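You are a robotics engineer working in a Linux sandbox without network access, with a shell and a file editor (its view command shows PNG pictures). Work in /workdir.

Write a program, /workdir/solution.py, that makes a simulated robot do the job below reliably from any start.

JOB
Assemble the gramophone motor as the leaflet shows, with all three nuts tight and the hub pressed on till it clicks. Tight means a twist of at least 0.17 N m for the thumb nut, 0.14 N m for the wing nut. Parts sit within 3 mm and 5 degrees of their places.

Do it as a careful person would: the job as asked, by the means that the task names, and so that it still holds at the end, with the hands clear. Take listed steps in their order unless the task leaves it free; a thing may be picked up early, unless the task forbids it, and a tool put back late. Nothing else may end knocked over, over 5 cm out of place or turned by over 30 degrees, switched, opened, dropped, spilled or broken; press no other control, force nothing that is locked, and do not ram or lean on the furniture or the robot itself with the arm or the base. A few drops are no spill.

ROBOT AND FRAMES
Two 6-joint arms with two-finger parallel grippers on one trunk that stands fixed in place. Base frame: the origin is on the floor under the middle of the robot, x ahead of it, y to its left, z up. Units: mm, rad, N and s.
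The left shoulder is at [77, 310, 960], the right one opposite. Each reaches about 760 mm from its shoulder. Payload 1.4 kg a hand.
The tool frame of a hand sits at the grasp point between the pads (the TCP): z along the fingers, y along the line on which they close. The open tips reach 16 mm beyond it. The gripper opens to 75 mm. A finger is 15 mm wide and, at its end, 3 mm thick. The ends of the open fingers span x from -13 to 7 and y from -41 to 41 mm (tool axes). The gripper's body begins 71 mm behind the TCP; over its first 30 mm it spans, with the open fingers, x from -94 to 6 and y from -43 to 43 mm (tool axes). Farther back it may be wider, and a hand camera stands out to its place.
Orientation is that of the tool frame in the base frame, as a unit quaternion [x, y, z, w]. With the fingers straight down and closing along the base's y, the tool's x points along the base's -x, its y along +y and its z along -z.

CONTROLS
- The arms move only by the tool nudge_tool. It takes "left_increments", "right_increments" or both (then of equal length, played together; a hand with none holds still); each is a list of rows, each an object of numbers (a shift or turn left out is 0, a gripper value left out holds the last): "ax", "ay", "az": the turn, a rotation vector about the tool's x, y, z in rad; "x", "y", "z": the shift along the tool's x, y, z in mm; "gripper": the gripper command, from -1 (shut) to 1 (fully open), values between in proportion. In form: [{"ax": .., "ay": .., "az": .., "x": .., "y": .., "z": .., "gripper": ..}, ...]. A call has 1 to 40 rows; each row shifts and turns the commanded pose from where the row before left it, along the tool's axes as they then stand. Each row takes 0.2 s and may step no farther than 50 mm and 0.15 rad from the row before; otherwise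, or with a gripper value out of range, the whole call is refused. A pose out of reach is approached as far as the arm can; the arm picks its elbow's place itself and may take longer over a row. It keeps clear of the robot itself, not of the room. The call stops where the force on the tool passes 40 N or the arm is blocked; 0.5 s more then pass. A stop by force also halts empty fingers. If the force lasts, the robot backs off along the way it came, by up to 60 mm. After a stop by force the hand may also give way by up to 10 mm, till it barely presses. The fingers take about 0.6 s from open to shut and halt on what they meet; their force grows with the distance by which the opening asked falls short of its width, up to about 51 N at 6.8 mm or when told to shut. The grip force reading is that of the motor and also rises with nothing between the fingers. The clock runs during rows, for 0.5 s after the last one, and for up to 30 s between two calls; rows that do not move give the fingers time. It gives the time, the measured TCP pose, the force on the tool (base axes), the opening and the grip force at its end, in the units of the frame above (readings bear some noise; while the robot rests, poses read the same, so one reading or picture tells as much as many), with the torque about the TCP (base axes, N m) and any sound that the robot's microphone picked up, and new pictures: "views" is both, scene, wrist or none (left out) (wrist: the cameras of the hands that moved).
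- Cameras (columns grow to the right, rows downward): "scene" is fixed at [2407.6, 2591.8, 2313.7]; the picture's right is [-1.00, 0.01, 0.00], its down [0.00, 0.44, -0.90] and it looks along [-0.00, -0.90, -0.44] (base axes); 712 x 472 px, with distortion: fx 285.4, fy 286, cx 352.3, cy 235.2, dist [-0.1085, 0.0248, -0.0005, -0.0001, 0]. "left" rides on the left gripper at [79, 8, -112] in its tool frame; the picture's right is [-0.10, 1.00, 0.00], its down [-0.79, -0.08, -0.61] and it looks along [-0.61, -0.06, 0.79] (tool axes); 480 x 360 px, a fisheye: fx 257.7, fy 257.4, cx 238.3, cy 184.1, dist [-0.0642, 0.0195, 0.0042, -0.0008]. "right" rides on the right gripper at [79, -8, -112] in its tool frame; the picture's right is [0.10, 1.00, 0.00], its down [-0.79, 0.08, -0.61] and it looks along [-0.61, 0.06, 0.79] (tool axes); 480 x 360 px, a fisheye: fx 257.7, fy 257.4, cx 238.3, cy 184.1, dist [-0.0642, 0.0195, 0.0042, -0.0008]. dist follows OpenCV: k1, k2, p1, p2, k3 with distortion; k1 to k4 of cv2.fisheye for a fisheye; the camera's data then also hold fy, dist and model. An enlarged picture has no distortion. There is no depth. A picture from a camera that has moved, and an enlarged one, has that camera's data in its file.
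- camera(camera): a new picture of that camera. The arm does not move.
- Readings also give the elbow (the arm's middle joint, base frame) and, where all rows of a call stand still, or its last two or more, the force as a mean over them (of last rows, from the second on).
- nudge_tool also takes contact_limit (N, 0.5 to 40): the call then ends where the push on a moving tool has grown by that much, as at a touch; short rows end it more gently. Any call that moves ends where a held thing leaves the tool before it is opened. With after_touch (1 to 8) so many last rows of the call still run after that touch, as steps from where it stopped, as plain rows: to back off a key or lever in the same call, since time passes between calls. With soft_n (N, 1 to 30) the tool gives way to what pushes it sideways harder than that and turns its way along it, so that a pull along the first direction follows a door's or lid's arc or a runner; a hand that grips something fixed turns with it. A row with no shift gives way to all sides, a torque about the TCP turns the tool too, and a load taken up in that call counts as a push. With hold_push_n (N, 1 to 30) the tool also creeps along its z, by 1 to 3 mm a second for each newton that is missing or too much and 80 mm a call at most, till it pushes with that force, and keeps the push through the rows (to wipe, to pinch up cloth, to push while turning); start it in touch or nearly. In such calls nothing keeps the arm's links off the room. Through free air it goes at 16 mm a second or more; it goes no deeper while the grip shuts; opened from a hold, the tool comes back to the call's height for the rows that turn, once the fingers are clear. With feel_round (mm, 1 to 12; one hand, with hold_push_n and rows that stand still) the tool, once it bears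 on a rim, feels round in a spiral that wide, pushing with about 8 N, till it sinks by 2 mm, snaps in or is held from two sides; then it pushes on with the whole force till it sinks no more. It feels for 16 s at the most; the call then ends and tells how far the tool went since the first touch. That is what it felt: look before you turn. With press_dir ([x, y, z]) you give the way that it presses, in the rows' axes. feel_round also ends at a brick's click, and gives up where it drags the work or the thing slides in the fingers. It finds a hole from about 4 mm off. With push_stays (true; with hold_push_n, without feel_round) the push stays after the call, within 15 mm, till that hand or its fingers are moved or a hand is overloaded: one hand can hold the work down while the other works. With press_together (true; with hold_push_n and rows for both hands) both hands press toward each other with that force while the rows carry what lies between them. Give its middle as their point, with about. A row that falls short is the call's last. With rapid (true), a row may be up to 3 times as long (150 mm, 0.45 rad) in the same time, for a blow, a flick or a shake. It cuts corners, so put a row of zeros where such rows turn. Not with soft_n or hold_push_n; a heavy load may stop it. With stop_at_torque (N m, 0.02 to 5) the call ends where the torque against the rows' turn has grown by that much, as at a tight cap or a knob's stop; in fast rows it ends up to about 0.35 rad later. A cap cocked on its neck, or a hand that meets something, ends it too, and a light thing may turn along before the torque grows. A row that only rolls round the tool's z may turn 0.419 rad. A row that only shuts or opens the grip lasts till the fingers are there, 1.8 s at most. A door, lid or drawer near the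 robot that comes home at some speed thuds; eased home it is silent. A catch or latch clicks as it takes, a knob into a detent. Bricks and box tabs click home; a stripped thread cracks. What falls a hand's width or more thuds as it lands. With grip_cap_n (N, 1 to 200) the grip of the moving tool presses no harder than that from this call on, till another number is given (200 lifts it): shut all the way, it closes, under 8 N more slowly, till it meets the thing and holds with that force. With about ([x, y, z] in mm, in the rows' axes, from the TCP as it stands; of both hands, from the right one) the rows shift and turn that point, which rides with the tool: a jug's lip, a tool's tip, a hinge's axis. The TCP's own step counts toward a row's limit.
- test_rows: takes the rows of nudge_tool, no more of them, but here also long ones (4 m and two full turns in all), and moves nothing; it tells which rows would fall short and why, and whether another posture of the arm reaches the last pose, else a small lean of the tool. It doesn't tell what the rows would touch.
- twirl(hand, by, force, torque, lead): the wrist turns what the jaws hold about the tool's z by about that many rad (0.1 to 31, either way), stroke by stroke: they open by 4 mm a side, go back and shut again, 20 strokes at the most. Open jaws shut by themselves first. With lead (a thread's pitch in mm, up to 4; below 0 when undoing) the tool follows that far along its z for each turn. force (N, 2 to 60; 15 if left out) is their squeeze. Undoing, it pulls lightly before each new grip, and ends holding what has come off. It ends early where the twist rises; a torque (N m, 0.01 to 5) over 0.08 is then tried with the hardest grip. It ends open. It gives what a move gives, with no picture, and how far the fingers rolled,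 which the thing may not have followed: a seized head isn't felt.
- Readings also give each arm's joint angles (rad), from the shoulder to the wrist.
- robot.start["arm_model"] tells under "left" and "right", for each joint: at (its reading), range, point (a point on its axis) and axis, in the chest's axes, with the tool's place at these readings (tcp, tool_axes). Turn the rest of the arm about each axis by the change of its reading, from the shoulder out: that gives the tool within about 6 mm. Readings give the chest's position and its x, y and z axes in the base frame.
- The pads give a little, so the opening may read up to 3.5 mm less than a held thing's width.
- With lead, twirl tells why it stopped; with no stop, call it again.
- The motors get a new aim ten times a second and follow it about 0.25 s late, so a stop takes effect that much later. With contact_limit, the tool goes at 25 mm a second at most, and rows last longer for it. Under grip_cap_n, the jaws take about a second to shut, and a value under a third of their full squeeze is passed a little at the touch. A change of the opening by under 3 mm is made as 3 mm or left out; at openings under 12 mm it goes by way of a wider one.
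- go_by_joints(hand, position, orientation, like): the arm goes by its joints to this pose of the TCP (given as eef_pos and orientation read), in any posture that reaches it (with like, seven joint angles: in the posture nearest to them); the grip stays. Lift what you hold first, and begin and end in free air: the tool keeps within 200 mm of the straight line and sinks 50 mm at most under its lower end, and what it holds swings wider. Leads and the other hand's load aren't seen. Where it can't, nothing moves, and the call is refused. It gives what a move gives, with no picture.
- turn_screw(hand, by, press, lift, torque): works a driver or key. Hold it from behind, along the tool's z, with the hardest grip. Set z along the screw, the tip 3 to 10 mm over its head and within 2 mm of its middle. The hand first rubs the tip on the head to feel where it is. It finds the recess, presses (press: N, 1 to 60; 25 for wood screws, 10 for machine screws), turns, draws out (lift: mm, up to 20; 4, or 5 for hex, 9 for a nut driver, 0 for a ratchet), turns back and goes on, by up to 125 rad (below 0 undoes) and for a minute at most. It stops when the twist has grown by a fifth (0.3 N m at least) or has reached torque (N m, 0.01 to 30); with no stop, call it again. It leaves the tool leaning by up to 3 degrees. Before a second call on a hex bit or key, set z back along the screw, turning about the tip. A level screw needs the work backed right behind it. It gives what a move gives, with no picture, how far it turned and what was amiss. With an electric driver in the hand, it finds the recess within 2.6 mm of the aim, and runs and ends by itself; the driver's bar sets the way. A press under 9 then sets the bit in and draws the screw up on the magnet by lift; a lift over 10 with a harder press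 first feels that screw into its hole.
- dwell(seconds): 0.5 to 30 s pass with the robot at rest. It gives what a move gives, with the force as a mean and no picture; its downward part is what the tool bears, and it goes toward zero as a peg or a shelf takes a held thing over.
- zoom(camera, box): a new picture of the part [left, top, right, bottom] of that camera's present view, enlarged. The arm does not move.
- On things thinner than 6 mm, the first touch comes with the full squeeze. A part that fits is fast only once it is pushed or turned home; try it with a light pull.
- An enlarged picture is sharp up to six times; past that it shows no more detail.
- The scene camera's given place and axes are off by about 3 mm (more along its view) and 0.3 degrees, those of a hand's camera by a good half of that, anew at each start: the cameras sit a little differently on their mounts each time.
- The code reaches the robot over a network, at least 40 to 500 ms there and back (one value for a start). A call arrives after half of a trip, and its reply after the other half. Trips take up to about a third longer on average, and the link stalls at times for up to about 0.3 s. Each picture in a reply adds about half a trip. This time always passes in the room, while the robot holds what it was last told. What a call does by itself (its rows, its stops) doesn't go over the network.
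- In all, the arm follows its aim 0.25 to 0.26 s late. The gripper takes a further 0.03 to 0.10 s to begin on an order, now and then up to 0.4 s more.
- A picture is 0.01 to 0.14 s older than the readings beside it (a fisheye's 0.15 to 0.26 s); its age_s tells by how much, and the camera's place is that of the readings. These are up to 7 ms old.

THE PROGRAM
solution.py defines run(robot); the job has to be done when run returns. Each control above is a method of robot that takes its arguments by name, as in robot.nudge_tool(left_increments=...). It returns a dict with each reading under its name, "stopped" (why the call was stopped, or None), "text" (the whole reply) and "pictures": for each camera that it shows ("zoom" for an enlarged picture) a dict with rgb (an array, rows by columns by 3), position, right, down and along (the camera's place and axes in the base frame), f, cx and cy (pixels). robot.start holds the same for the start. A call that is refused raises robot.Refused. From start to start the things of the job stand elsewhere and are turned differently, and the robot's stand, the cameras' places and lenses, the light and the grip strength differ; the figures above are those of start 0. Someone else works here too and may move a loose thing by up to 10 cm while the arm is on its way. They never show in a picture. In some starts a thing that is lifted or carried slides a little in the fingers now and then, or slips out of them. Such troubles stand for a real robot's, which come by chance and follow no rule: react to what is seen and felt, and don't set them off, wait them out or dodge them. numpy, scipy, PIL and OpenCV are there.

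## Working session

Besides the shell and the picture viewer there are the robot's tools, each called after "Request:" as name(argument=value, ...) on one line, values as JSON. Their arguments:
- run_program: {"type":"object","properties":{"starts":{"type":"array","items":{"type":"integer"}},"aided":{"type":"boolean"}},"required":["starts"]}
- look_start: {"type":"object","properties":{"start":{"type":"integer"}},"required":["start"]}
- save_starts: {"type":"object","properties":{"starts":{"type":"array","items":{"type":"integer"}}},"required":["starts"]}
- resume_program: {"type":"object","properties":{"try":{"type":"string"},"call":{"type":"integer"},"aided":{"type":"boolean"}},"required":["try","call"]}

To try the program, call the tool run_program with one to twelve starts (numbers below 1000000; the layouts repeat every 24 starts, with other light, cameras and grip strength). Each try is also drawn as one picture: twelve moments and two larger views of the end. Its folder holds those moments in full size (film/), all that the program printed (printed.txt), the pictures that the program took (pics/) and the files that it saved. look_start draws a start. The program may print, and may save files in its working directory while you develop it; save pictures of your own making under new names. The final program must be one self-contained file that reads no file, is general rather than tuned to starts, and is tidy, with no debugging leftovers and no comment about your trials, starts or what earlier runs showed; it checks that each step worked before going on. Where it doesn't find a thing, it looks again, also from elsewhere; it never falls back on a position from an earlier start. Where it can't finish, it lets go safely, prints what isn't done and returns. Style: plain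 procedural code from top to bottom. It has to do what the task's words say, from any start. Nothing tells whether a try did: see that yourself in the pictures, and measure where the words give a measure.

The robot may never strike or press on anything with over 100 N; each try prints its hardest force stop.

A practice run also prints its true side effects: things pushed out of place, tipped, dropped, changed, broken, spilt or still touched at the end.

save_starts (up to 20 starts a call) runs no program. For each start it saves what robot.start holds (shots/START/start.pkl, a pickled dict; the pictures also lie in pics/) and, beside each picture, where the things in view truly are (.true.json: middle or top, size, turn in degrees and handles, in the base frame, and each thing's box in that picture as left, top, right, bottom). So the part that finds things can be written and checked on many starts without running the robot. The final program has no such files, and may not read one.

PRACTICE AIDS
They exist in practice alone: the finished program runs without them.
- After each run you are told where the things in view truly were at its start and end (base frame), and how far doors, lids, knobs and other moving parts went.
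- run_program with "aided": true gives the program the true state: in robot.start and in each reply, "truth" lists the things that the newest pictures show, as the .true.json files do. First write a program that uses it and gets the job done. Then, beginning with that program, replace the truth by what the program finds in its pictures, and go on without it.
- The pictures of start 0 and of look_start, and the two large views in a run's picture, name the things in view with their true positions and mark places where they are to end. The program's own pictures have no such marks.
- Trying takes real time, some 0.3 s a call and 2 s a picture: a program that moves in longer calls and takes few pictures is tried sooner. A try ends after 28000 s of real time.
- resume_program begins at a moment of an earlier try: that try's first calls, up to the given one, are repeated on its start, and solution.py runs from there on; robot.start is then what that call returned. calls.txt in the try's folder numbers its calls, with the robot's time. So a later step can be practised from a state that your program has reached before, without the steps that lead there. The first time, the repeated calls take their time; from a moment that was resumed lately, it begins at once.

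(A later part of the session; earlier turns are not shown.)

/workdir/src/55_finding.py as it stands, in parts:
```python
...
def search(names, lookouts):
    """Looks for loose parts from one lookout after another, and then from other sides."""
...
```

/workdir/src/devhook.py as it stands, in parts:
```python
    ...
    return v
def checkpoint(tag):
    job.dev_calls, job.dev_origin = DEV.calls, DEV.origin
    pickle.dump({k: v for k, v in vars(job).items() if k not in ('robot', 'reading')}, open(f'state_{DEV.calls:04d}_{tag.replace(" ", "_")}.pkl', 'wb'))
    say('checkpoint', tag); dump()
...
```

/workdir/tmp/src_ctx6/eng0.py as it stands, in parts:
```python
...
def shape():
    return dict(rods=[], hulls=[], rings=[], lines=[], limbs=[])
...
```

```bash
cd /workdir; ls -la --time-style=full-iso runs/035*/printed.txt runs/035*/ov_001.jpg | awk '{print $7,$9}'; for s in 26 29 32 37 28 41 43 47; do echo == $s; grep -E "STOPPED|HEARD|SLIP|checkpoint|NONE|False" runs/035_start$s/printed.txt | grep -v "swing\|touch_down" | cut -c1-150 | head -60 | awk '{printf "%s | ", $0} END {print ""}' | sed 's/; the commanded pose is now the measured one//g; s/checkpoint/cp/g; s/ r=[0-9/]*//g'; done
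```

```text
08:35:33.467646039 runs/035_start26/ov_001.jpg
09:04:17.868422300 runs/035_start26/printed.txt
08:35:51.850115321 runs/035_start28/ov_001.jpg
09:19:45.256380652 runs/035_start28/printed.txt
08:35:52.268498897 runs/035_start29/ov_001.jpg
09:25:46.652364422 runs/035_start29/printed.txt
08:35:31.996499807 runs/035_start32/ov_001.jpg
09:17:11.023503991 runs/035_start32/printed.txt
08:35:51.053568725 runs/035_start37/ov_001.jpg
09:21:46.440375210 runs/035_start37/printed.txt
08:35:33.164499755 runs/035_start41/ov_001.jpg
08:48:29.932464871 runs/035_start41/printed.txt
08:35:33.326417073 runs/035_start43/ov_001.jpg
09:20:14.472379340 runs/035_start43/printed.txt
08:35:48.829072437 runs/035_start47/ov_001.jpg
09:16:33.052389284 runs/035_start47/printed.txt
== 26
[19 t=28] cp cal_left | [42 t=70] cp cal_right | [76 t=268] cp survey | [100 t=322] cp barrel | [124 t=360] cp spindle | [133 t=372] STOPPED stopped in row 8 (right hand): the held thing left the tool | [148 t=394] AFTER SLIP second wheel False | [155 t=412]   took second wheel False gap 31.9 grip force 0.1 | [172 t=444]   took second wheel False gap 38.1 grip force 0.1 | [194 t=478] cp second wheel | [216 t=509] cp governor | [236 t=538] cp brake | [257 t=568] cp left pillar | [279 t=602] cp right pillar | [288 t=619] STOPPED stopped in row 8 (left hand): the held thing left the tool | [309 t=675] AFTER SLIP bridge False | [309 t=675] PLAN bridge NONE [124.1 157.9  66.4] head -66 tilt 90 TRUE [ 63. 177.   7.] d [-61.  19. -59.] yaw -82.0 tilt 155 | 
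== 29
[19 t=32] cp cal_left | [42 t=78] cp cal_right | [76 t=218] cp survey | [103 t=268] cp barrel | [126 t=308] cp spindle | [149 t=346] cp second wheel | [171 t=383] cp governor | [192 t=418] cp brake | [213 t=454] cp left pillar | [241 t=498] cp right pillar | [266 t=541] cp bridge | [314 t=662] STOPPED stopped in row 9 (left hand): the torque grew by the amount asked | [316 t=668] STOPPED stopped in row 15 (left hand): the torque grew by the amount asked | [321 t=680] cp left thumb nut | [379 t=818] STOPPED stopped in row 8 (right hand): the torque grew by the amount asked | [381 t=823] STOPPED stopped in row 8 (right hand): the torque grew by the amount asked | [386 t=832] cp right thumb nut | [393 t=850]   took pawl False gap 24.6 grip force 0.1 | [403 t=867]   took pawl False gap 24.9 grip force 0.1 | [412 t=882]   took pawl False gap 24.9 grip force 0.1 | [453 t=960] cp pawl | [528 t=1098]   took ratchet False gap 75.0 grip force 0.1 | [550 t=1136] cp ratchet | [553 t=1147]   took wing nut False gap 62.1 grip force 0.1 | [553 t=1147] PLAN wing nut NONE [-110.7 -140.9    8.3] head -25 tilt 90 TRUE [-112. -141.    8.] d [-1. -0. -0.] yaw -26.0 tilt 90 | 
== 32
[19 t=24] cp cal_left | [42 t=61] cp cal_right | [70 t=200] cp survey | [91 t=254] cp barrel | [117 t=289] cp spindle | [138 t=317] cp second wheel | [181 t=368] cp governor | [270 t=517]   took brake False gap 75.0 grip force 0.1 | [275 t=530]   took brake False gap 74.6 grip force 0.1 | [312 t=612]   took brake False gap 75.0 grip force 0.0 | [337 t=681]   took brake False gap 75.0 grip force 0.0 | [342 t=703]   took brake False gap 74.6 grip force 0.0 | [347 t=717]   took brake False gap 75.0 grip force 0.0 | [385 t=828]   took brake False gap 75.0 grip force 0.0 | [422 t=898]   took brake False gap 75.0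 grip force 0.0 | [427 t=910]   took brake False gap 75.0 grip force 0.2 | [432 t=922]   took brake False gap 75.0 grip force 0.1 | [434 t=929]   took brake False gap 33.2 grip force 0.1 | [471 t=996]   took brake False gap 75.0 grip force 0.1 | [493 t=1039]   took brake False gap 74.5 grip force 0.1 | 
== 37
[19 t=25] cp cal_left | [44 t=64] cp cal_right | [73 t=192] cp survey | [96 t=234] cp barrel | [119 t=266] cp spindle | [127 t=276] STOPPED stopped in row 7 (right hand): the held thing left the tool | [137 t=283] AFTER SLIP second wheel False | [144 t=299]   took second wheel False gap 74.8 grip force 0.1 | [152 t=312]   took second wheel False gap 74.8 grip force 0.1 | [159 t=332]   took second wheel False gap 31.9 grip force 0.1 | [166 t=336]   took second wheel False gap 74.8 grip force 0.0 | [189 t=368] cp second wheel | [213 t=400] cp governor | [272 t=469] cp brake | [292 t=495] cp left pillar | [330 t=538] cp right pillar | [353 t=569] cp bridge | [399 t=671] STOPPED stopped in row 10 (left hand): the torque grew by the amount asked | [401 t=677] STOPPED stopped in row 5 (left hand): the torque grew by the amount asked | [406 t=683] cp left thumb nut | [452 t=786] STOPPED stopped in row 9 (right hand): the torque grew by the amount asked | [454 t=791] STOPPED stopped in row 10 (right hand): the torque grew by the amount asked | [459 t=799] cp right thumb nut | [495 t=840] cp pawl | [519 t=873] cp ratchet | [521 t=880]   took wing nut False gap 62.0 grip force 0.0 | [521 t=880] PLAN wing nut NONE [-112.7  216.7    8.5] head 146 tilt 90 TRUE [-110.  216.    8.] d [ 3. -1. -1.] yaw 145.0 tilt 90 | 
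== 28
[19 t=25] cp cal_left | [42 t=63] cp cal_right | [70 t=192] cp survey | [109 t=259] cp barrel | [130 t=289] cp spindle | [152 t=319] cp second wheel | [174 t=350] cp governor | [198 t=380] cp brake | [219 t=409] cp left pillar | [240 t=436] cp right pillar | [272 t=479] cp bridge | [318 t=588] STOPPED stopped in row 9 (right hand): the torque grew by the amount asked | [320 t=594] STOPPED stopped in row 10 (right hand): the torque grew by the amount asked | [325 t=603] cp left thumb nut | [384 t=729] STOPPED stopped in row 9 (right hand): the torque grew by the amount asked | [386 t=733] STOPPED stopped in row 5 (right hand): the torque grew by the amount asked | [391 t=740] cp right thumb nut | [427 t=781] cp pawl | [452 t=817] cp ratchet | [452 t=817] PLAN wing nut NONE [-77.9 294.6   8.4] head -103 tilt 90 TRUE [-75. 296.   8.] d [ 3.  1. -0.] yaw 77.0 tilt 90 | 
== 41
[19 t=25] cp cal_left | [42 t=63] cp cal_right | [68 t=176] cp survey | [92 t=212] cp barrel | [116 t=246] cp spindle | [139 t=276] cp second wheel | [147 t=290] STOPPED stopped in row 6 (right hand): the held thing left the tool | [153 t=299] AFTER SLIP governor False | [153 t=299] PLAN governor NONE [  88.  -106.3   29.3] head -80 tilt 180 TRUE [  89. -105.   29.] d [ 1.  1. -0.] yaw 52.0 tilt 180 | 
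== 43
[19 t=28] cp cal_left | [44 t=72] cp cal_right | [72 t=241] cp survey | [96 t=283] cp barrel | [120 t=322] cp spindle | [144 t=358] cp second wheel | [176 t=404] cp governor | [216 t=461] cp brake | [240 t=495] cp left pillar | [267 t=539] cp right pillar | [302 t=589] cp bridge | [348 t=707] STOPPED stopped in row 9 (left hand): the torque grew by the amount asked | [350 t=712] STOPPED stopped in row 7 (left hand): the torque grew by the amount asked | [355 t=720] cp left thumb nut | [404 t=844] STOPPED stopped in row 2 (right hand): the torque grew by the amount asked | [406 t=847] STOPPED stopped in row 8 (right hand): the torque grew by the amount asked | [411 t=856] cp right thumb nut | [411 t=856] PLAN pawl NONE [137.2 404.2   0.5] head 150 tilt 111 TRUE [-52. 172.   5.] d [-189. -232.    4.] yaw -8.0 tilt 0 | 
== 47
[19 t=23] cp cal_left | [44 t=62] cp cal_right | [75 t=206] cp survey | [98 t=240] cp barrel | [121 t=272] cp spindle | [142 t=300] cp second wheel | [166 t=331] cp governor | [213 t=387] cp brake | [234 t=415] cp left pillar | [269 t=456] cp right pillar | [292 t=487] cp bridge | [338 t=585] STOPPED stopped in row 9 (left hand): the torque grew by the amount asked | [340 t=590] STOPPED stopped in row 9 (left hand): the torque grew by the amount asked | [345 t=598] cp left thumb nut | [353 t=611] STOPPED stopped in row 7 (right hand): the held thing left the tool | [359 t=618] AFTER SLIP right thumb nut False | [405 t=722] STOPPED stopped in row 8 (right hand): the torque grew by the amount asked | [407 t=728] STOPPED stopped in row 5 (right hand): the torque grew by the amount asked | [412 t=734] cp right thumb nut | [434 t=766] cp pawl | [457 t=797] cp ratchet | [460 t=806]   took wing nut False gap 62.4 grip force 0.1 | [460 t=806] PLAN wing nut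 NONE [-121.1 -138.     8.5] head 173 tilt 89 TRUE [-119. -136.    8.] d [ 2.  2. -1.] yaw 175.0 tilt 90 | 
```

```bash
cd /workdir && f(){ awk -F'[][ ]' -v a=$2 -v b=$3 '$2>=a && $2<=b' runs/035_start$1/printed.txt | cut -c1-250 | sed 's/ r=[0-9/]*//'; }; echo 26; f 26 124 178 | grep -v "steer"; echo; f 26 279 292| grep -v steer; echo 37; f 37 119 170 | grep -v steer
```

```text
26
[124 t=360]   ov60 HEIGHT spindle 0.3 score 0.55 [ -0.4 -31.7  61.3] head 30 tilt 0 TRUE [  0. -31.  61.] d [ 0.  1. -0.] yaw -45.0 tilt 0
[124 t=360] checkpoint spindle
[124 t=360] PLAN second wheel right cost 1.4 leans 20 20 from [ 104.47 -185.93   35.85] to SEAT
[125 t=365]   travel right miss [ 2.2  1.4 -1.7 -0.1  0.  -0.3] gap 38.1 
[126 t=365]   ov61 refit right second wheel score 0.48/493 moved [ 0.9  1.8  1.4 -0.2 -0.  -0.1] [ 105.4 -184.1   37.2] head -0 tilt 0 TRUE [ 105. -185.   36.] d [-0. -1. -1.] yaw -90.0 tilt 0
[128 t=367]   ov62 refit right second wheel score 0.48/794 moved [ 0.1  0.9 -0.9 -0.4 -0.1 -0.2] [ 105.5 -183.3   36.3] head -0 tilt 1 TRUE [ 105. -185.   36.] d [-1. -2. -0.] yaw -90.0 tilt 0
[133 t=372] STOPPED stopped in row 8 (right hand): the held thing left the tool; the commanded pose is now the measured one
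[137 t=381]   travel right miss [-1.5 -0.2 -3.9  0.2  0.7 -0. ] gap 74.8 
[138 t=381] ov63 spots [(14, -144), (-10, -138), (116, -184)]
[139 t=381]   ov64 identify right [  14. -144.    0.] -> None 
[140 t=381]   ov65 identify right [ -10. -138.    0.] -> None 
[141 t=381]   ov66 identify right [ 116. -184.    0.] -> None 
[142 t=388]   travel right miss [ 0.3  0.8  2.5 -0.1  0.   0.2] gap 74.8 
[143 t=388] ov67 spots [(-2, -136), (110, -184)]
[144 t=388]   ov68 identify right [  -2. -136.    0.] -> None 
[145 t=388]   ov69 identify right [ 110. -184.    0.] -> None (second wheel merit -0.29 score 0.54 [  37.3 -197.3   28.5] head -76 tilt 180 TRUE [ -11. -130.   26.] d [-48.  67.  -2.] yaw -140.0 tilt 86)
[146 t=394]   travel right miss [ 1.   2.2 -0.7  0.   0.1  0.3] gap 74.8 
[147 t=394] ov70 spots [(-10, -142), (112, -188)]
[148 t=394]   ov71 identify right [ -10. -142.    0.] -> second wheel (second wheel merit 0.56 score 0.64 [ -12.2 -130.1   28.2] head -163 tilt 87 TRUE [ -11. -130.   26.] d [ 1.  0. -2.] yaw -140.0 tilt 86)
[148 t=394] AFTER SLIP second wheel False
[148 t=394] PLAN second wheel right cost 6.6 leans 8 8 from [ -12.22 -130.1    28.16] to [ -91.5 -159.    28.1] head -1 tilt 87 
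[149 t=404]   travel right miss [ 0.7 -1.4 -1.1 -0.1 -0.2 -0.4] gap 37.8 
[150 t=404]   ov72 identify right [ -12.22 -130.1    28.16] -> second wheel (second wheel merit 0.20 score 0.30 [ -12.4 -130.2   29.3] head 40 tilt 90 TRUE [ -11. -130.   26.] d [ 1.  0. -3.] yaw -140.0 tilt 86)
[152 t=407]   ov73 refit right second wheel score 0.32/352 moved [-1.   1.4 -1.2 -1.  -0.7  0.5] [ -12.4 -130.2   29.3] head -140 tilt 90 TRUE [ -11. -130.   26.] d [ 1.  0. -3.] yaw -140.0 tilt 86
[155 t=412]   took second wheel False gap 31.9 grip force 0.1
[155 t=412] PLAN second wheel right cost 7.3 leans 0 0 from [ -12.41 -130.2    29.25] to [ -91.5 -159.    28.6] head 7 tilt 90 
[156 t=418]   travel right miss [-1.6 -1.9 -2.3  0.4  0.2  0.1] gap 37.8 
[157 t=418]   ov74 identify right [ -12.41 -130.2    29.25] -> second wheel (second wheel merit 0.18 score 0.30 [ -13.3 -129.2   28.7] head -143 tilt 89 TRUE [ -11. -130.   26.] d [ 2. -1. -3.] yaw -140.0 tilt 86)
[159 t=421]   ov75 refit right second wheel score 0.36/369 moved [ 0.3  1.3 -1.4 -0.8 -0.6  0.3] [ -13.  -127.9   27.3] head 37 tilt 88 TRUE [ -11. -130.   26.] d [ 2. -2. -1.] yaw -140.0 tilt 86
[163 t=428]   took second wheel True gap 17.1 grip force 57.0
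[164 t=433]   travel right miss [ 0.2  0.9  0.5 -0.1 -0.1  0.1] gap 17.1 weight 1.6
[165 t=433]   ov76 held second wheel True score 0.41 moved [ 0.   0.2  0.1 -0.  -0.1  0.1] gap 17.1 [ -92.  -159.7   63. ] head 8 tilt 90 TRUE [ -91. -160.   62.] d [ 1. -0. -1.] yaw 5.0 tilt 88
[170 t=441] PLAN second wheel right cost 3.2 leans -40 50 from [ -91.5  -159.     28.62] to SEAT
[171 t=444]   travel right miss [-0.1  1.6 -1.7 -0.2 -0.3  0. ] gap 38.1 
[172 t=444]   ov77 identify right [ -91.5  -159.     28.62] -> second wheel (second wheel merit 0.23 score 0.44 [ -89.3 -177.3   23. ] head -84 tilt 64 TRUE [ -87. -177.   20.] d [ 2.  0. -3.] yaw -17.0 tilt 63)
[172 t=444]   took second wheel False gap 38.1 grip force 0.1
[172 t=444] PLAN second wheel right cost 2.3 leans -14 50 from [ -89.29 -177.34   22.99] to SEAT
[173 t=448]   travel right miss [ 0.1  0.1  0.8  0.2 -0.4  0.1] gap 38.1 
[174 t=448]   ov78 identify right [ -89.29 -177.34   22.99] -> second wheel (second wheel merit 0.20 score 0.42 [ -88.3 -178.3   21.9] head -105 tilt 63 TRUE [ -87. -177.   20.] d [ 1.  1. -2.] yaw -17.0 tilt 63)
[176 t=452]   ov79 refit right second wheel score 0.41/947 moved [ 0.1  0.6 -1.7 -0.  -0.2  0. ] [ -88.2 -177.7   20.1] head 81 tilt 63 TRUE [ -87. -177.   20.] d [ 1.  1. -0.] yaw -17.0 tilt 63

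[279 t=602]   ov112 HEIGHT right pillar -0.8 score 0.78 [   0.4 -100.6   46.2] head -75 tilt 0 TRUE [   0. -100.   47.] d [-0.  1.  1.] yaw -168.0 tilt 0
[279 t=602] checkpoint right pillar
[279 t=602] PLAN bridge left cost 3.0 leans 35 35 from [  7.11 268.98  19.5 ] to SEAT
[281 t=611]   travel left miss [-1.3 -0.  -0.5 -0.2 -0.1 -0.1] gap 59.9 
[282 t=611]   ov113 refit left bridge score 0.72/429 moved [ 2.5 -2.9  0.2 -0.3  0.  -0.4] [  9.5 266.1  19.8] head -0 tilt 0 TRUE [ 10. 268.  19.] d [ 1.  2. -1.] yaw -90.0 tilt 0
[284 t=613]   ov114 refit left bridge score 0.69/455 moved [ 0.3  0.7 -0.2 -0.   0.   0.2] [  9.9 266.8  19.7] head -0 tilt 0 TRUE [ 10. 268.  19.] d [ 0.  1. -1.] yaw -90.0 tilt 0
[287 t=619]   took bridge True gap 39.8 grip force 57.0
[288 t=619] STOPPED stopped in row 8 (left hand): the held thing left the tool; the commanded pose is now the measured one
[292 t=629]   travel left miss [-0.6 -0.5 -1.   0.   0.2  0.1] gap 74.5 
37
[119 t=266]   ov55 HEIGHT spindle 0.6 score 0.50 [ -0.7 -31.3  61.6] head 30 tilt 0 TRUE [  0. -31.  61.] d [ 1.  0. -1.] yaw -44.0 tilt 0
[119 t=266] checkpoint spindle
[119 t=266] PLAN second wheel right cost 1.4 leans 20 20 from [ 106.22 -188.65   35.85] to SEAT
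[120 t=270]   travel right miss [ 0.5  2.  -2.7  0.2  0.2 -0.1] gap 37.6 
[121 t=270]   ov56 refit right second wheel score 0.41/493 moved [-0.7  3.5  2.  -0.1 -0.1 -0.3] [ 105.5 -185.1   37.8] head 15 tilt 0 TRUE [ 105. -185.   36.] d [-1.  0. -2.] yaw -90.0 tilt 0
[123 t=272]   ov57 refit right second wheel score 0.54/812 moved [-0.1  0.5 -0.3 -0.2  0.1  0.4] [ 105.4 -184.7   37.5] head 15 tilt 0 TRUE [ 105. -185.   36.] d [-0. -0. -2.] yaw -90.0 tilt 0
[127 t=276] STOPPED stopped in row 7 (right hand): the held thing left the tool; the commanded pose is now the measured one
[131 t=283]   travel right miss [-0.8 -0.2 -1.5 -0.   0.  -0.4] gap 74.8 
[132 t=283] ov58 spots [(150, -174), (160, -138), (160, -220), (4, -154), (104, -158)]
[133 t=283]   ov59 identify right [ 150. -174.    0.] -> None 
[134 t=283]   ov60 identify right [ 160. -138.    0.] -> None (second wheel merit -0.46 score 0.13 [ 217.5 -157.2   17. ] head -72 tilt 135 TRUE [ 105. -185.   36.] d [-112.  -28.   19.] yaw -98.0 tilt 0)
[135 t=283]   ov61 identify right [ 160. -220.    0.] -> None (second wheel merit -0.63 score 0.30 [ 114.3 -270.6   26.1] head 63 tilt 49 TRUE [ 105. -185.   36.] d [-9. 86. 10.] yaw -98.0 tilt 0)
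[136 t=283]   ov62 identify right [   4. -154.    0.] -> None 
[137 t=283]   ov63 identify right [ 104. -158.    0.] -> second wheel (second wheel merit 0.36 score 0.45 [ 112.2 -184.6   28.1] head -6 tilt 0 TRUE [ 105. -185.   36.] d [-7. -0.  8.] yaw -98.0 tilt 0)
[137 t=283] AFTER SLIP second wheel False
[137 t=283] PLAN second wheel right cost 1.4 leans 20 20 from [ 112.22 -184.55   28.08] to SEAT
[138 t=296]   travel right miss [ 2.4  0.9 -0.8 -0.1 -0.4  0.1] gap 37.8 
[139 t=296]   ov64 identify right [ 112.22 -184.55   28.08] -> None 
[140 t=299]   travel right miss [-0.6 -1.  -2.4  0.1  0.1 -0.1] gap 74.8 
[141 t=299] ov65 spots [(150, -176), (158, -142), (156, -222), (104, -160), (4, -154)]
[142 t=299]   ov66 identify right [ 150. -176.    0.] -> None 
[143 t=299]   ov67 identify right [ 158. -142.    0.] -> None 
[144 t=299]   ov68 identify right [ 156. -222.    0.] -> second wheel (second wheel merit 0.45 score 0.51 [ 111.8 -184.7   28.2] head 1 tilt 0 TRUE [ 105. -185.   36.] d [-7. -0.  8.] yaw -98.0 tilt 0)
[144 t=299]   took second wheel False gap 74.8 grip force 0.1
[144 t=299] PLAN second wheel right cost 1.4 leans 20 20 from [ 111.76 -184.67   28.16] to SEAT
[145 t=309]   travel right miss [-0.  3. -1.  0. -0.  0.] gap 37.8 
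[146 t=309]   ov69 identify right [ 111.76 -184.67   28.16] -> None 
[147 t=312]   travel right miss [-1.6 -0.8 -1.1 -0.2  0.   0. ] gap 74.8 
[148 t=312] ov70 spots [(150, -174), (160, -138), (160, -220), (106, -158), (4, -152)]
[149 t=312]   ov71 identify right [ 150. -174.    0.] -> None (second wheel merit 0.12 score 0.18 [ 109.1 -184.5   28. ] head 1 tilt 1 TRUE [ 105. -185.   36.] d [-4. -1.  8.] yaw -98.0 tilt 0)
[150 t=312]   ov72 identify right [ 160. -138.    0.] -> None (second wheel merit 0.15 score 0.24 [ 218.6 -171.5   17.1] head -175 tilt 91 TRUE [ 105. -185.   36.] d [-114.  -13.   19.] yaw -98.0 tilt 0)
[151 t=312]   ov73 identify right [ 160. -220.    0.] -> None (second wheel merit -0.90 score 0.28 [ 101.1 -266.5   29.7] head 156 tilt 26 TRUE [ 105. -185.   36.] d [ 4. 82.  6.] yaw -98.0 tilt 0)
[152 t=312]   ov74 identify right [ 106. -158.    0.] -> second wheel (second wheel merit 0.36 score 0.45 [ 112.2 -184.1   28.1] head -5 tilt 0 TRUE [ 105. -185.   36.] d [-7. -1.  8.] yaw -98.0 tilt 0)
[152 t=312]   took second wheel False gap 74.8 grip force 0.1
[152 t=312] PLAN second wheel right cost 1.4 leans 20 20 from [ 112.15 -184.14   28.1 ] to SEAT
[153 t=325]   travel right miss [-2.1  2.2  2.9  0.  -0.3  0.4] gap 37.8 
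[154 t=325]   ov75 identify right [ 112.15 -184.14   28.1 ] -> second wheel (second wheel merit 0.30 score 0.37 [ 113.9 -181.    28.1] head 1 tilt 0 TRUE [ 105. -185.   36.] d [-9. -4.  8.] yaw -98.0 tilt 0)
[156 t=328]   ov76 refit right second wheel score 0.30/790 moved [-3.1 -1.5  5.8  0.9 -0.5  0.5] [ 113.9 -181.    28.1] head 10 tilt 0 TRUE [ 105. -185.   36.] d [-9. -4.  8.] yaw -98.0 tilt 0
[159 t=332]   took second wheel False gap 31.9 grip force 0.1
[159 t=332] PLAN second wheel right cost 1.4 leans 20 20 from [ 113.9  -181.     28.06] to SEAT
[160 t=333]   travel right miss [-0.2 -1.1 -2.  -0.1  0.1 -0.1] gap 37.8 
[161 t=333]   ov77 identify right [ 113.9  -181.     28.06] -> None 
[162 t=336]   travel right miss [ 1.4 -3.  -2.  -0.   0.7 -0.3] gap 74.8 
[163 t=336] ov78 spots [(150, -178), (162, -144), (160, -222), (4, -154)]
[164 t=336]   ov79 identify right [ 150. -178.    0.] -> None 
[165 t=336]   ov80 identify right [ 162. -144.    0.] -> None 
[166 t=336]   ov81 identify right [ 160. -222.    0.] -> second wheel (second wheel merit 0.46 score 0.52 [ 112.3 -185.1   28. ] head 2 tilt 0 TRUE [ 105. -185.   36.] d [-7.  0.  8.] yaw -98.0 tilt 0)
[166 t=336]   took second wheel False gap 74.8 grip force 0.0
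[166 t=336] PLAN second wheel right cost 1.4 leans 20 20 from [ 112.3  -185.08   27.99] to SEAT
[167 t=342]   travel right miss [ 0.9 -2.4  2.   0.1 -0.2 -0.3] gap 37.8 
[168 t=342]   ov82 identify right [ 112.3  -185.08   27.99] -> second wheel (second wheel merit 0.36 score 0.43 [ 113.3 -184.1   28.1] head 3 tilt 0 TRUE [ 105. -185.   36.] d [-8. -1.  8.] yaw -98.0 tilt 0)
[170 t=345]   ov83 refit right second wheel score 0.50/784 moved [-6.9 -2.1  9.2 -0.1 -0.1  0.1] [ 106.3 -186.2   37.4] head 2 tilt 0 TRUE [ 105. -185.   36.] d [-1.  1. -1.] yaw -99.0 tilt 0
```

```bash
cd /workdir && cat > tmp/mont.py <<'EOF'
import sys,cv2,numpy as np
# mont.py run cols n1 n2 ...   (overlay numbers)  -> tmp/m.jpg
run,cols=sys.argv[1],int(sys.argv[2]); w=1600//cols; ims=[]
for a in sys.argv[3:]:
    r=run
    if ':' in a: r,a=a.split(':')
    ns=range(int(a.split('-')[0]),int(a.split('-')[1])+1) if '-' in a and a[0].isdigit() and '.' not in a else [a]
    for n in ns:
        im=cv2.imread(f'/workdir/runs/{r}/ov_{int(n):03d}.jpg' if str(n).isdigit() else f'/workdir/runs/{r}/{n}')
        ims.append(cv2.resize(im,(w,w*im.shape[0]//im.shape[1]),interpolation=cv2.INTER_AREA))
while len(ims)%cols: ims.append(np.zeros_like(ims[0]))
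rows=[]
for i in range(0,len(ims),cols):
    H=max(x.shape[0] for x in ims[i:i+cols]); rows.append(np.hstack([np.vstack([x,np.zeros((H-x.shape[0],w,3),np.uint8)]) for x in ims[i:i+cols]]))
cv2.imwrite('/workdir/tmp/m.jpg',np.vstack(rows),[cv2.IMWRITE_JPEG_QUALITY,88])
EOF
cat > tmp/f <<'EOF'
#!/bin/bash
# f run a b
awk -F'[][ ]' -v a=$2 -v b=$3 '$2>=a && $2<=b' /workdir/runs/$1/printed.txt | sed 's/ r=[0-9/]*//; s/; the commanded pose is now the measured one//; s/  */ /g; s/\[ /[/g' | cut -c1-${4:-220}
EOF
chmod +x tmp/f; tmp/f 035_start32 181 232; tmp/f 035_start47 345 362 | grep -v steer
```

```text
[181 t=368] ov75 HEIGHT governor -0.3 score 0.57 [0. -59.4 46.7] head 75 tilt 0 TRUE [0. -60. 47.] d [-0. -1. 0.] yaw -15.0 tilt 0
[181 t=368] checkpoint governor
[181 t=368] PLAN brake right cost 2.7 leans 30 30 from [31.16 -326.96 38.5 ] to SEAT
[182 t=373] travel right miss [-1.1 -0.7 2.6 -0.1 -0.2 -0.2] gap 33.9 
[183 t=373] ov76 refit right brake score 0.79/442 moved [-0.4 0.6 2.2 0. -0.8 0.1] [30.8 -326.4 40.7] head -0 tilt 1 TRUE [32. -325. 38.] d [1. 1. -3.] yaw -90.0 tilt 0
[185 t=375] ov77 refit right brake score 0.82/885 moved [-0.9 0.8 -0. 0. -0.7 0. ] [29.9 -325.6 40.7] head -0 tilt 2 TRUE [32. -325. 38.] d [2. 1. -3.] yaw -90.0 tilt 0
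[186 t=376] steer drop 0.0 miss [-0.8 -0.2 -2.4 0.1 -0.3 -0. ] z 63.3 slack 2.8 Fz 1.3
[187 t=377] steer drop 0.0 miss [-0.6 0.1 -0.2 0.1 0. 0.1] z 61.0 slack 2.5 Fz 0.3
[189 t=380] took brake True gap 13.1 grip force 51.2
[190 t=384] travel right miss [-2. -0.5 -4.3 -0.1 0.3 -0.3] gap 13.1 weight 0.7
[191 t=384] ov78 held brake True score 0.62 moved [-0.4 0. 0. 0.1 -0.3 -0.1] gap 13.1 [-26. -58.5 74.2] head 0 tilt 1 TRUE [-25. -58. 73.] d [1. 1. -1.] yaw -89.0 tilt 1
[192 t=384] ov79 bed_offset right score 0.71/929 moved [-0.7 -0.5 0.8 0. -0.4 -0. ] 
[193 t=386] steer drop 0.0 miss [-5.1 -3.1 -6.2 -0.6 0.9 -0.1] z 91.3 slack 9.0 Fz 2.8
[194 t=386] ov80 bed_offset right score 0.70/921 moved [-0.3 0.5 -0.2 0. 0. 0.1] 
[195 t=387] steer drop 6.0 miss [-4.9 -2.6 0.5 -0.8 1.4 0.3] z 90.6 slack 14.2 Fz 4.0
[196 t=388] steer drop 6.0 miss [-4.9 -2.5 0.5 -0.7 1.5 0.3] z 90.1 slack 19.7 Fz 6.4
[197 t=390] steer drop 6.0 miss [-4.9 -2.4 0.2 -0.5 1.4 0.2] z 89.9 slack 25.4 Fz 7.0
[198 t=390] steer drop 6.0 miss [-4.6 -3. 0.5 -0.5 1.5 0.1] z 89.4 slack 30.9 Fz 10.0
[199 t=392] steer drop 6.0 miss [-5.6 -2.2 0.1 -0.4 1.4 -0.1] z 89.3 slack 36.8 Fz 11.7
[200 t=394] steer drop 16.5 miss [-7.2 -2.9 1.4 -0.8 2.2 -0.1] z 87.8 slack 56.7 Fz 20.2
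[200 t=394] touch_down False goal [-33.36 -59.07 66.8 ]
[201 t=394] ov81 held brake True score 0.56 moved [0. 0.1 -0.1 0.5 0. 0.8] gap 13.1 [-21.6 -55.8 68.4] head -1 tilt 3 TRUE [-20. -55. 70.] d [2. 1. 2.] yaw -90.0 tilt 2
[202 t=394] ov82 bed_offset right score 0.70/925 moved [-0.5 -1.1 -2.5 -0. 0.2 -0. ] 
[204 t=400] steer drop 6.0 miss [-5.1 -3.5 2.8 -0.4 0.8 0.9] z 93.5 slack -0.6 Fz -0.7
[205 t=402] steer drop 6.0 miss [-0.1 -1.1 6.2 -0. 0.3 -0.2] z 87.3 slack -0.9 Fz -1.9
[206 t=403] steer drop 6.0 miss [-2.5 -1.9 1.8 -0.4 0.9 -0.2] z 85.4 slack 3.2 Fz 1.8
[207 t=404] steer drop 4.2 miss [-0.3 0.3 6. -0. -0.1 0.2] z 79.4 slack 1.3 Fz -0.9
[208 t=405] steer drop 3.7 miss [0.8 1.1 3.3 -0.1 -0.2 0.2] z 76.1 slack 7.1 Fz 0.6
[209 t=407] steer drop 0.0 miss [1.1 -1.2 0.4 0.2 -0. -0.3] z 75.7 slack 11.9 Fz 2.3
[209 t=407] touch_down True goal [-37.27 -63.23 69.72]
[212 t=412] wiggled z 75.6 slack 16.5
[214 t=416] wiggled z 75.3 slack 22.9
[216 t=420] wiggled z 74.9 slack 29.0
[216 t=420] lowered, height 5.2
[220 t=424] ov83 bed_offset right score 0.68/1023 moved [-0.2 -1.1 1. 0.1 -0.2 -0.1] 
[221 t=424] ov84 HEIGHT brake None score 0.17 [-28.1 -58.9 47.1] head -0 tilt 0 TRUE [-73. -58. 19.] d [-45. 1. -28.] yaw -92.0 tilt 112
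[222 t=427] travel right miss [-0.2 -0.9 -2.5 -0.1 -0.1 0.4] gap 74.5 
[223 t=427] ov85 spots [(-94, -58), (2, -158), (108, -190), (108, -272)]
[224 t=427] ov86 identify right [-94. -58. 0.] -> None (brake merit 0.10 score 0.44 [-74.9 -59.1 18.8] head 179 tilt 111 TRUE [-73. -58. 19.] d [2. 1. 0.] yaw -92.0 tilt 112)
[225 t=427] ov87 identify right [2. -158. 0.] -> None (brake merit -0.01 score 0.27 [9.8 -136. 31.4] head 91 tilt 157 TRUE [-73. -58. 19.] d [-83. 78. -12.] yaw -92.0 tilt 112)
[226 t=427] ov88 identify right [108. -190. 0.] -> None (brake merit -0.17 score 0.38 [120.8 -179.7 29.5] head -60 tilt 138 TRUE [-73. -58. 19.] d [-194. 122. -10.] yaw -92.0 tilt 112)
[227 t=427] ov89 identify right [108. -272. 0.] -> None (brake merit 0.21 score 0.23 [86.1 -284. 19. ] head 146 tilt 90 TRUE [-73. -58. 19.] d [-159. 226. -0.] yaw -92.0 tilt 112)
[228 t=439] travel right miss [-0.7 0.1 0.6 0. -0.3 0.2] gap 74.5 
[229 t=439] ov90 spots [(-94, -58), (0, -156), (108, -188), (130, -194), (110, -270), (-4, -374)]
[230 t=439] ov91 identify right [-94. -58. 0.] -> None (brake merit 0.20 score 0.40 [-74.7 -58.8 12.5] head 89 tilt 91 TRUE [-73. -58. 19.] d [2. 1. 7.] yaw -92.0 tilt 112)
[231 t=439] ov92 identify right [0. -156. 0.] -> None (brake merit 0.16 score 0.35 [44.7 -140.1 20.1] head -88 tilt 90 TRUE [-73. -58. 19.] d [-118. 82. -1.] yaw -92.0 tilt 112)
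[232 t=439] ov93 identify right [108. -188. 0.] -> None (brake merit -0.47 score 0.26 [140.5 -194.9 26.3] head -178 tilt 122 TRUE [-73. -58. 19.] d [-214. 137. -7.] yaw -92.0 tilt 112)
[345 t=598] ov117 HEIGHT left thumb nut 0.7 score 0.43 [-0.1 100.5 93.6] head -99 tilt 0 TRUE [0. 100. 93.] d [0. -0. -1.] yaw -66.0 tilt 0
[345 t=598] checkpoint left thumb nut
[345 t=598] PLAN right thumb nut right cost 0.6 leans 5 5 from [-84.88 -182.14 6.92] to SEAT
[347 t=606] travel right miss [-0.5 0.4 -5. -0.1 0.5 -0.1] gap 43.2 
[348 t=606] ov118 identify right [-84.88 -182.14 6.92] -> right thumb nut (right thumb nut merit 0.67 score 0.67 [-86.2 -181.9 7.1] head -157 tilt 0 TRUE [-84. -182. 7.] d [2. -0. -0.] yaw 80.0 tilt 0)
[350 t=609] ov119 refit right right thumb nut score 0.50/252 moved [-0.1 -0.5 0.9 0.1 -0.3 0.4] [-86.2 -182.4 8. ] head 4 tilt 1 TRUE [-84. -182. 7.] d [2. 0. -1.] yaw 80.0 tilt 0
[353 t=611] STOPPED stopped in row 7 (right hand): the held thing left the tool
[357 t=618] travel right miss [1.3 -0.1 -0.4 0.3 0.1 0.3] gap 75.2 
[358 t=618] ov120 spots [(-82, -178), (28, -200), (-150, 14), (-166, 28), (6, -150), (-4, -374)]
[359 t=618] ov121 identify right [-82. -178. 0.] -> right thumb nut (right thumb nut merit 0.61 score 0.61 [-85.5 -177.6 7.4] head 140 tilt 0 TRUE [-83. -178. 7.] d [2. -0. -0.] yaw 72.0 tilt 0)
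[359 t=618] AFTER SLIP right thumb nut False
[359 t=618] PLAN right thumb nut right cost 0.6 leans 10 10 from [-85.47 -177.55 7.37] to SEAT
[360 t=623] travel right miss [0.1 0.7 0.7 0.1 -0.1 -0. ] gap 43.2 
[361 t=623] ov122 identify right [-85.47 -177.55 7.37] -> right thumb nut (right thumb nut merit 0.62 score 0.63 [-84.9 -178.4 7.2] head 153 tilt 0 TRUE [-83. -178. 7.] d [2. 0. -0.] yaw 72.0 tilt 0)
```

```bash
cd /workdir && tmp/f 035_start29 386 470 200 | grep -v "steer\|travel"; tmp/f 035_start29 520 531 200 | grep -v "steer\|travel"; grep -h "identify.*-> [a-z]" runs/035_start*/printed.txt | sed 's/ r=[0-9/]*//; s/  */ /g' | python3 -c "
import sys,re,numpy as np
for l in sys.stdin:
    m=re.search(r'merit ([-\d.]+).* d \[(.*?)\]',l)
    if not m: print('??',l[:200]); continue
    d=np.array([float(x) for x in m.group(2).split()])
    if np.linalg.norm(d)>12: print(l[:220].rstrip())
" | head -30
```

```text
[386 t=832] ov126 HEIGHT right thumb nut 0.2 score 0.45 [0.4 -100.5 93.1] head -39 tilt 0 TRUE [0. -100. 93.] d [-0. 0. -0.] yaw 82.0 tilt 0
[386 t=832] checkpoint right thumb nut
[386 t=832] PLAN pawl right cost 3.4 leans 10 10 from [-155.51 72.66 -6.76] to SEAT
[388 t=839] ov127 identify right [-155.51 72.66 -6.76] -> pawl (pawl merit 0.51 score 0.66 [-146.4 70.3 5.1] head -15 tilt 1 TRUE [-154. 76. -7.] d [-8. 6. -12.] yaw 88.0 tilt 0)
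[390 t=844] ov128 refit right pawl score 0.30/245 moved [-1.2 -0.9 -7.7 -0.8 0.1 0.6] [-146.4 70.3 5.1] head -15 tilt 1 TRUE [-154. 76. -7.] d [-8. 6. -12.] yaw 88.0 tilt 0
[393 t=850] took pawl False gap 24.6 grip force 0.1
[393 t=850] PLAN pawl right cost 3.7 leans 5 5 from [-146.45 70.31 5.07] to SEAT
[395 t=851] ov129 identify right [-146.45 70.31 5.07] -> pawl (pawl merit 0.50 score 0.64 [-147.1 71.1 5.2] head -15 tilt 1 TRUE [-154. 76. -7.] d [-7. 5. -12.] yaw 88.0 tilt 0)
[397 t=857] ov130 refit right pawl score 0.37/276 moved [-0.1 -0.3 -5.2 -0.8 -0.4 -0.1] [-147.2 70.7 0. ] head -15 tilt 0 TRUE [-154. 76. -7.] d [-7. 5. -7.] yaw 88.0 tilt 0
[403 t=867] took pawl False gap 24.9 grip force 0.1
[403 t=867] PLAN pawl right cost 4.5 leans 5 5 from [-147.22 70.72 0.04] to SEAT
[405 t=868] ov131 identify right [-147.22 70.72 0.04] -> pawl (pawl merit 0.42 score 0.60 [-147.9 69.3 5.2] head -9 tilt 0 TRUE [-155. 75. -7.] d [-7. 6. -12.] yaw 95.0 tilt 0)
[407 t=874] ov132 refit right pawl score 0.42/325 moved [-1.6 0.3 1. 0.2 0.3 -0.4] [-149.5 69.5 6.2] head -9 tilt 1 TRUE [-155. 75. -7.] d [-6. 5. -13.] yaw 95.0 tilt 0
[412 t=882] took pawl False gap 24.9 grip force 0.1
[412 t=882] PLAN pawl left cost 4.7 leans 5 5 from [-149.49 69.55 6.16] to [-99. 76.5 5. ] head -90 tilt 0 
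[415 t=893] ov133 identify left [-149.49 69.55 6.16] -> pawl (pawl merit 0.51 score 0.63 [-155.2 75.9 -6.9] head -9 tilt 0 TRUE [-155. 75. -7.] d [0. -1. -0.] yaw 95.0 tilt 0)
[417 t=899] ov134 refit left pawl score 0.43/227 moved [-0.1 0. -1. -0.1 -1. 0.2] [-155.2 75.9 -7.8] head -8 tilt 1 TRUE [-155. 75. -7.] d [0. -1. 1.] yaw 95.0 tilt 0
[421 t=906] took pawl True gap 9.6 grip force 58.9
[423 t=909] ov135 held pawl True score 0.60 moved [0.1 0.2 -0.9 0.3 2.6 1.1] gap 9.6 [-99.3 77.3 42.4] head -91 tilt 2 TRUE [-98. 75. 42.] d [1. -2. -0.] yaw 12.0 tilt 1
[428 t=918] PLAN pawl right cost 2.1 leans 10 10 from [-99. 76.5 5. ] to SEAT
[431 t=926] ov136 identify right [-99. 76.5 5. ] -> pawl (pawl merit 0.75 score 0.76 [-100.3 73.2 5.5] head -90 tilt 1 TRUE [-98. 76. 5.] d [2. 3. -1.] yaw 13.0 tilt 0)
[433 t=931] ov137 refit right pawl score 0.70/290 moved [-0.1 0.8 -1.6 0.3 -0.2 0. ] [-100.4 74. 3.9] head -90 tilt 0 TRUE [-98. 76. 5.] d [2. 2. 1.] yaw 13.0 tilt 0
[437 t=938] took pawl True gap 9.6 grip force 59.0
[439 t=942] ov138 held pawl True score 0.44 moved [0.2 0.1 0.3 0.1 0.1 0.5] gap 9.3 [2.6 26.2 117.8] head 167 tilt 0 TRUE [3. 25. 117.] d [0. -1. -1.] yaw -89.0 tilt 0
[440 t=942] ov139 bed_offset right score 0.65/1201 moved [-0.5 -0.5 1.2 0. -0.7 -0.3] 
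[442 t=946] ov140 bed_offset right score 0.64/1203 moved [0.4 -0.5 0.3 0. -0. 0. ] 
[447 t=953] touch_down True goal [7.83 23.1 105.2 ]
[448 t=955] lowered, height -1.3
[452 t=960] ov141 bed_offset right score 0.63/1205 moved [-0.7 -0.2 1.4 0.1 -0.8 -0.2] 
[453 t=960] ov142 HEIGHT pawl -1.0 score 0.56 [3.9 25.4 90.1] head 169 tilt 0 TRUE [3. 24. 91.] d [-1. -1. 1.] yaw -88.0 tilt 0
[453 t=960] checkpoint pawl
[453 t=960] PLAN ratchet right cost 4.6 leans -45 45 from [56.39 -333.36 20.13] to SEAT
[455 t=966] ov143 identify right [56.39 -333.36 20.13] -> None 
[457 t=972] ov144 spots [(32, -254), (114, -178), (32, -190)]
[458 t=972] ov145 identify right [32. -254. 0.] -> None (ratchet merit -0.01 score 0.35 [-8.9 -281.6 20.2] head -147 tilt 106 TRUE [72. 303. 4.] d [81. 585. -16.] yaw 5.0 tilt 0)
[459 t=972] ov146 identify right [114. -178. 0.] -> None (ratchet merit 0.05 score 0.23 [93.5 -190.7 20.3] head -144 tilt 90 TRUE [72. 303. 4.] d [-21. 494. -16.] yaw 5.0 tilt 0)
[460 t=972] ov147 identify right [32. -190. 0.] -> None (ratchet merit -0.16 score 0.29 [-1.2 -200.7 20.5] head -116 tilt 74 TRUE [72. 303. 4.] d [73. 504. -16.] yaw 5.0 tilt 0)
[462 t=979] ov148 spots [(30, -196), (114, -180)]
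[463 t=979] ov149 identify right [30. -196. 0.] -> None (ratchet merit -0.34 score 0.34 [-11.7 -222.7 20.5] head -141 tilt 68 TRUE [72. 303. 4.] d [84. 526. -16.] yaw 5.0 tilt 0)
[464 t=979] ov150 identify right [114. -180. 0.] -> None (ratchet merit 0.15 score 0.24 [119.8 -175.7 20.3] head -150 tilt 90 TRUE [72. 303. 4.] d [-48. 479. -16.] yaw 5.0 tilt 0)
[466 t=986] ov151 spots [(32, -258), (30, -196), (128, -266)]
[467 t=986] ov152 identify right [32. -258. 0.] -> None (ratchet merit -0.04 score 0.29 [-2.5 -248.7 20.8] head -145 tilt 74 TRUE [72. 303. 4.] d [74. 552. -17.] yaw 5.0 tilt 0)
[468 t=986] ov153 identify right [30. -196. 0.] -> None (ratchet merit 0.04 score 0.08 [-2.7 -172.5 20.1] head -91 tilt 90 TRUE [72. 303. 4.] d [75. 476. -16.] yaw 5.0 tilt 0)
[469 t=986] ov154 identify right [128. -266. 0.] -> None (ratchet merit -0.09 score 0.23 [166.1 -269.7 5.4] head 6 tilt 46 TRUE [72. 303. 4.] d [-94. 573. -1.] yaw 5.0 tilt 0)
[520 t=1083] ov195 identify left [222. 180. 0.] -> None (ratchet merit 0.01 score 0.29 [254. 168.8 2.9] head 176 tilt 145 TRUE [72. 303. 4.] d [-182. 134. 1.] yaw 5.0 tilt 0)
[521 t=1083] ov196 identify left [214. 82. 0.] -> None (ratchet merit -0.65 score 0.23 [265.1 55.9 3. ] head 174 tilt 145 TRUE [72. 303. 4.] d [-193. 247. 1.] yaw 5.0 tilt 0)
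[522 t=1083] ov197 identify left [210. 54. 0.] -> None (ratchet merit -0.04 score 0.14 [257. 43.1 8. ] head 162 tilt 90 TRUE [72. 303. 4.] d [-185. 260. -4.] yaw 5.0 tilt 0)
[524 t=1094] ov198 spots [(-138, 396)]
[525 t=1094] ov199 identify left [-138. 396. 0.] -> None 
[527 t=1098] ov200 spots [(74, 302)]
[528 t=1098] ov201 identify left [74. 302. 0.] -> ratchet (ratchet merit 0.51 score 0.52 [70.4 303.4 4.5] head -154 tilt 0 TRUE [72. 303. 4.] d [2. -0. -1.] yaw 5.0 tilt 0)
[528 t=1098] took ratchet False gap 75.0 grip force 0.1
[528 t=1098] PLAN ratchet left cost 1.7 leans 20 20 from [70.36 303.41 4.52] to SEAT
[530 t=1105] ov202 identify left [70.36 303.41 4.52] -> ratchet (ratchet merit 0.50 score 0.50 [73. 303.8 4.4] head -165 tilt 0 TRUE [72. 303. 4.] d [-1. -1. -0.] yaw 5.0 tilt 0)
[309 t=675] ov129 identify left [ 72. 180. 0.] -> bridge (bridge merit 0.81 score 0.87 [124.1 157.9 66.4] head -66 tilt 90 TRUE [ 63. 177. 7.] d [-61. 19. -59.] yaw -82.0 tilt 155)
[47 t=87] ov23 identify right [ 100. -318. 0.] -> ratchet (ratchet merit 0.42 score 0.62 [ 56.4 -333.4 20.1] head 150 tilt 90 TRUE [ 72. 303. 4.] d [ 16. 636. -16.] yaw 5.0 tilt 0)
[388 t=839] ov127 identify right [-155.51 72.66 -6.76] -> pawl (pawl merit 0.51 score 0.66 [-146.4 70.3 5.1] head -15 tilt 1 TRUE [-154. 76. -7.] d [ -8. 6. -12.] yaw 88.0 tilt 0)
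[395 t=851] ov129 identify right [-146.45 70.31 5.07] -> pawl (pawl merit 0.50 score 0.64 [-147.1 71.1 5.2] head -15 tilt 1 TRUE [-154. 76. -7.] d [ -7. 5. -12.] yaw 88.0 tilt 0)
[405 t=868] ov131 identify right [-147.22 70.72 0.04] -> pawl (pawl merit 0.42 score 0.60 [-147.9 69.3 5.2] head -9 tilt 0 TRUE [-155. 75. -7.] d [ -7. 6. -12.] yaw 95.0 tilt 0)
[70 t=200] ov41 identify left [154. 390. 0.] -> pawl (pawl merit 0.29 score 0.64 [125.3 388.5 8. ] head -3 tilt 68 TRUE [-61. 224. 5.] d [-186. -164. -3.] yaw -29.0 tilt 0)
[154 t=325] ov75 identify right [ 112.15 -184.14 28.1 ] -> second wheel (second wheel merit 0.30 score 0.37 [ 113.9 -181. 28.1] head 1 tilt 0 TRUE [ 105. -185. 36.] d [-9. -4. 8.] yaw -98.0 tilt 0)
[69 t=208] ov38 identify left [158. 394. 0.] -> pawl (pawl merit 0.33 score 0.45 [137.2 404.2 0.5] head 150 tilt 111 TRUE [-52. 172. 5.] d [-189. -232. 4.] yaw -8.0 tilt 0)
```

```bash
cd /workdir && python3 tmp/mont.py 035_start26 2 121 125 70 035_start32:85 035_start41:63 035_start37:58
```

```text
(no output)
```

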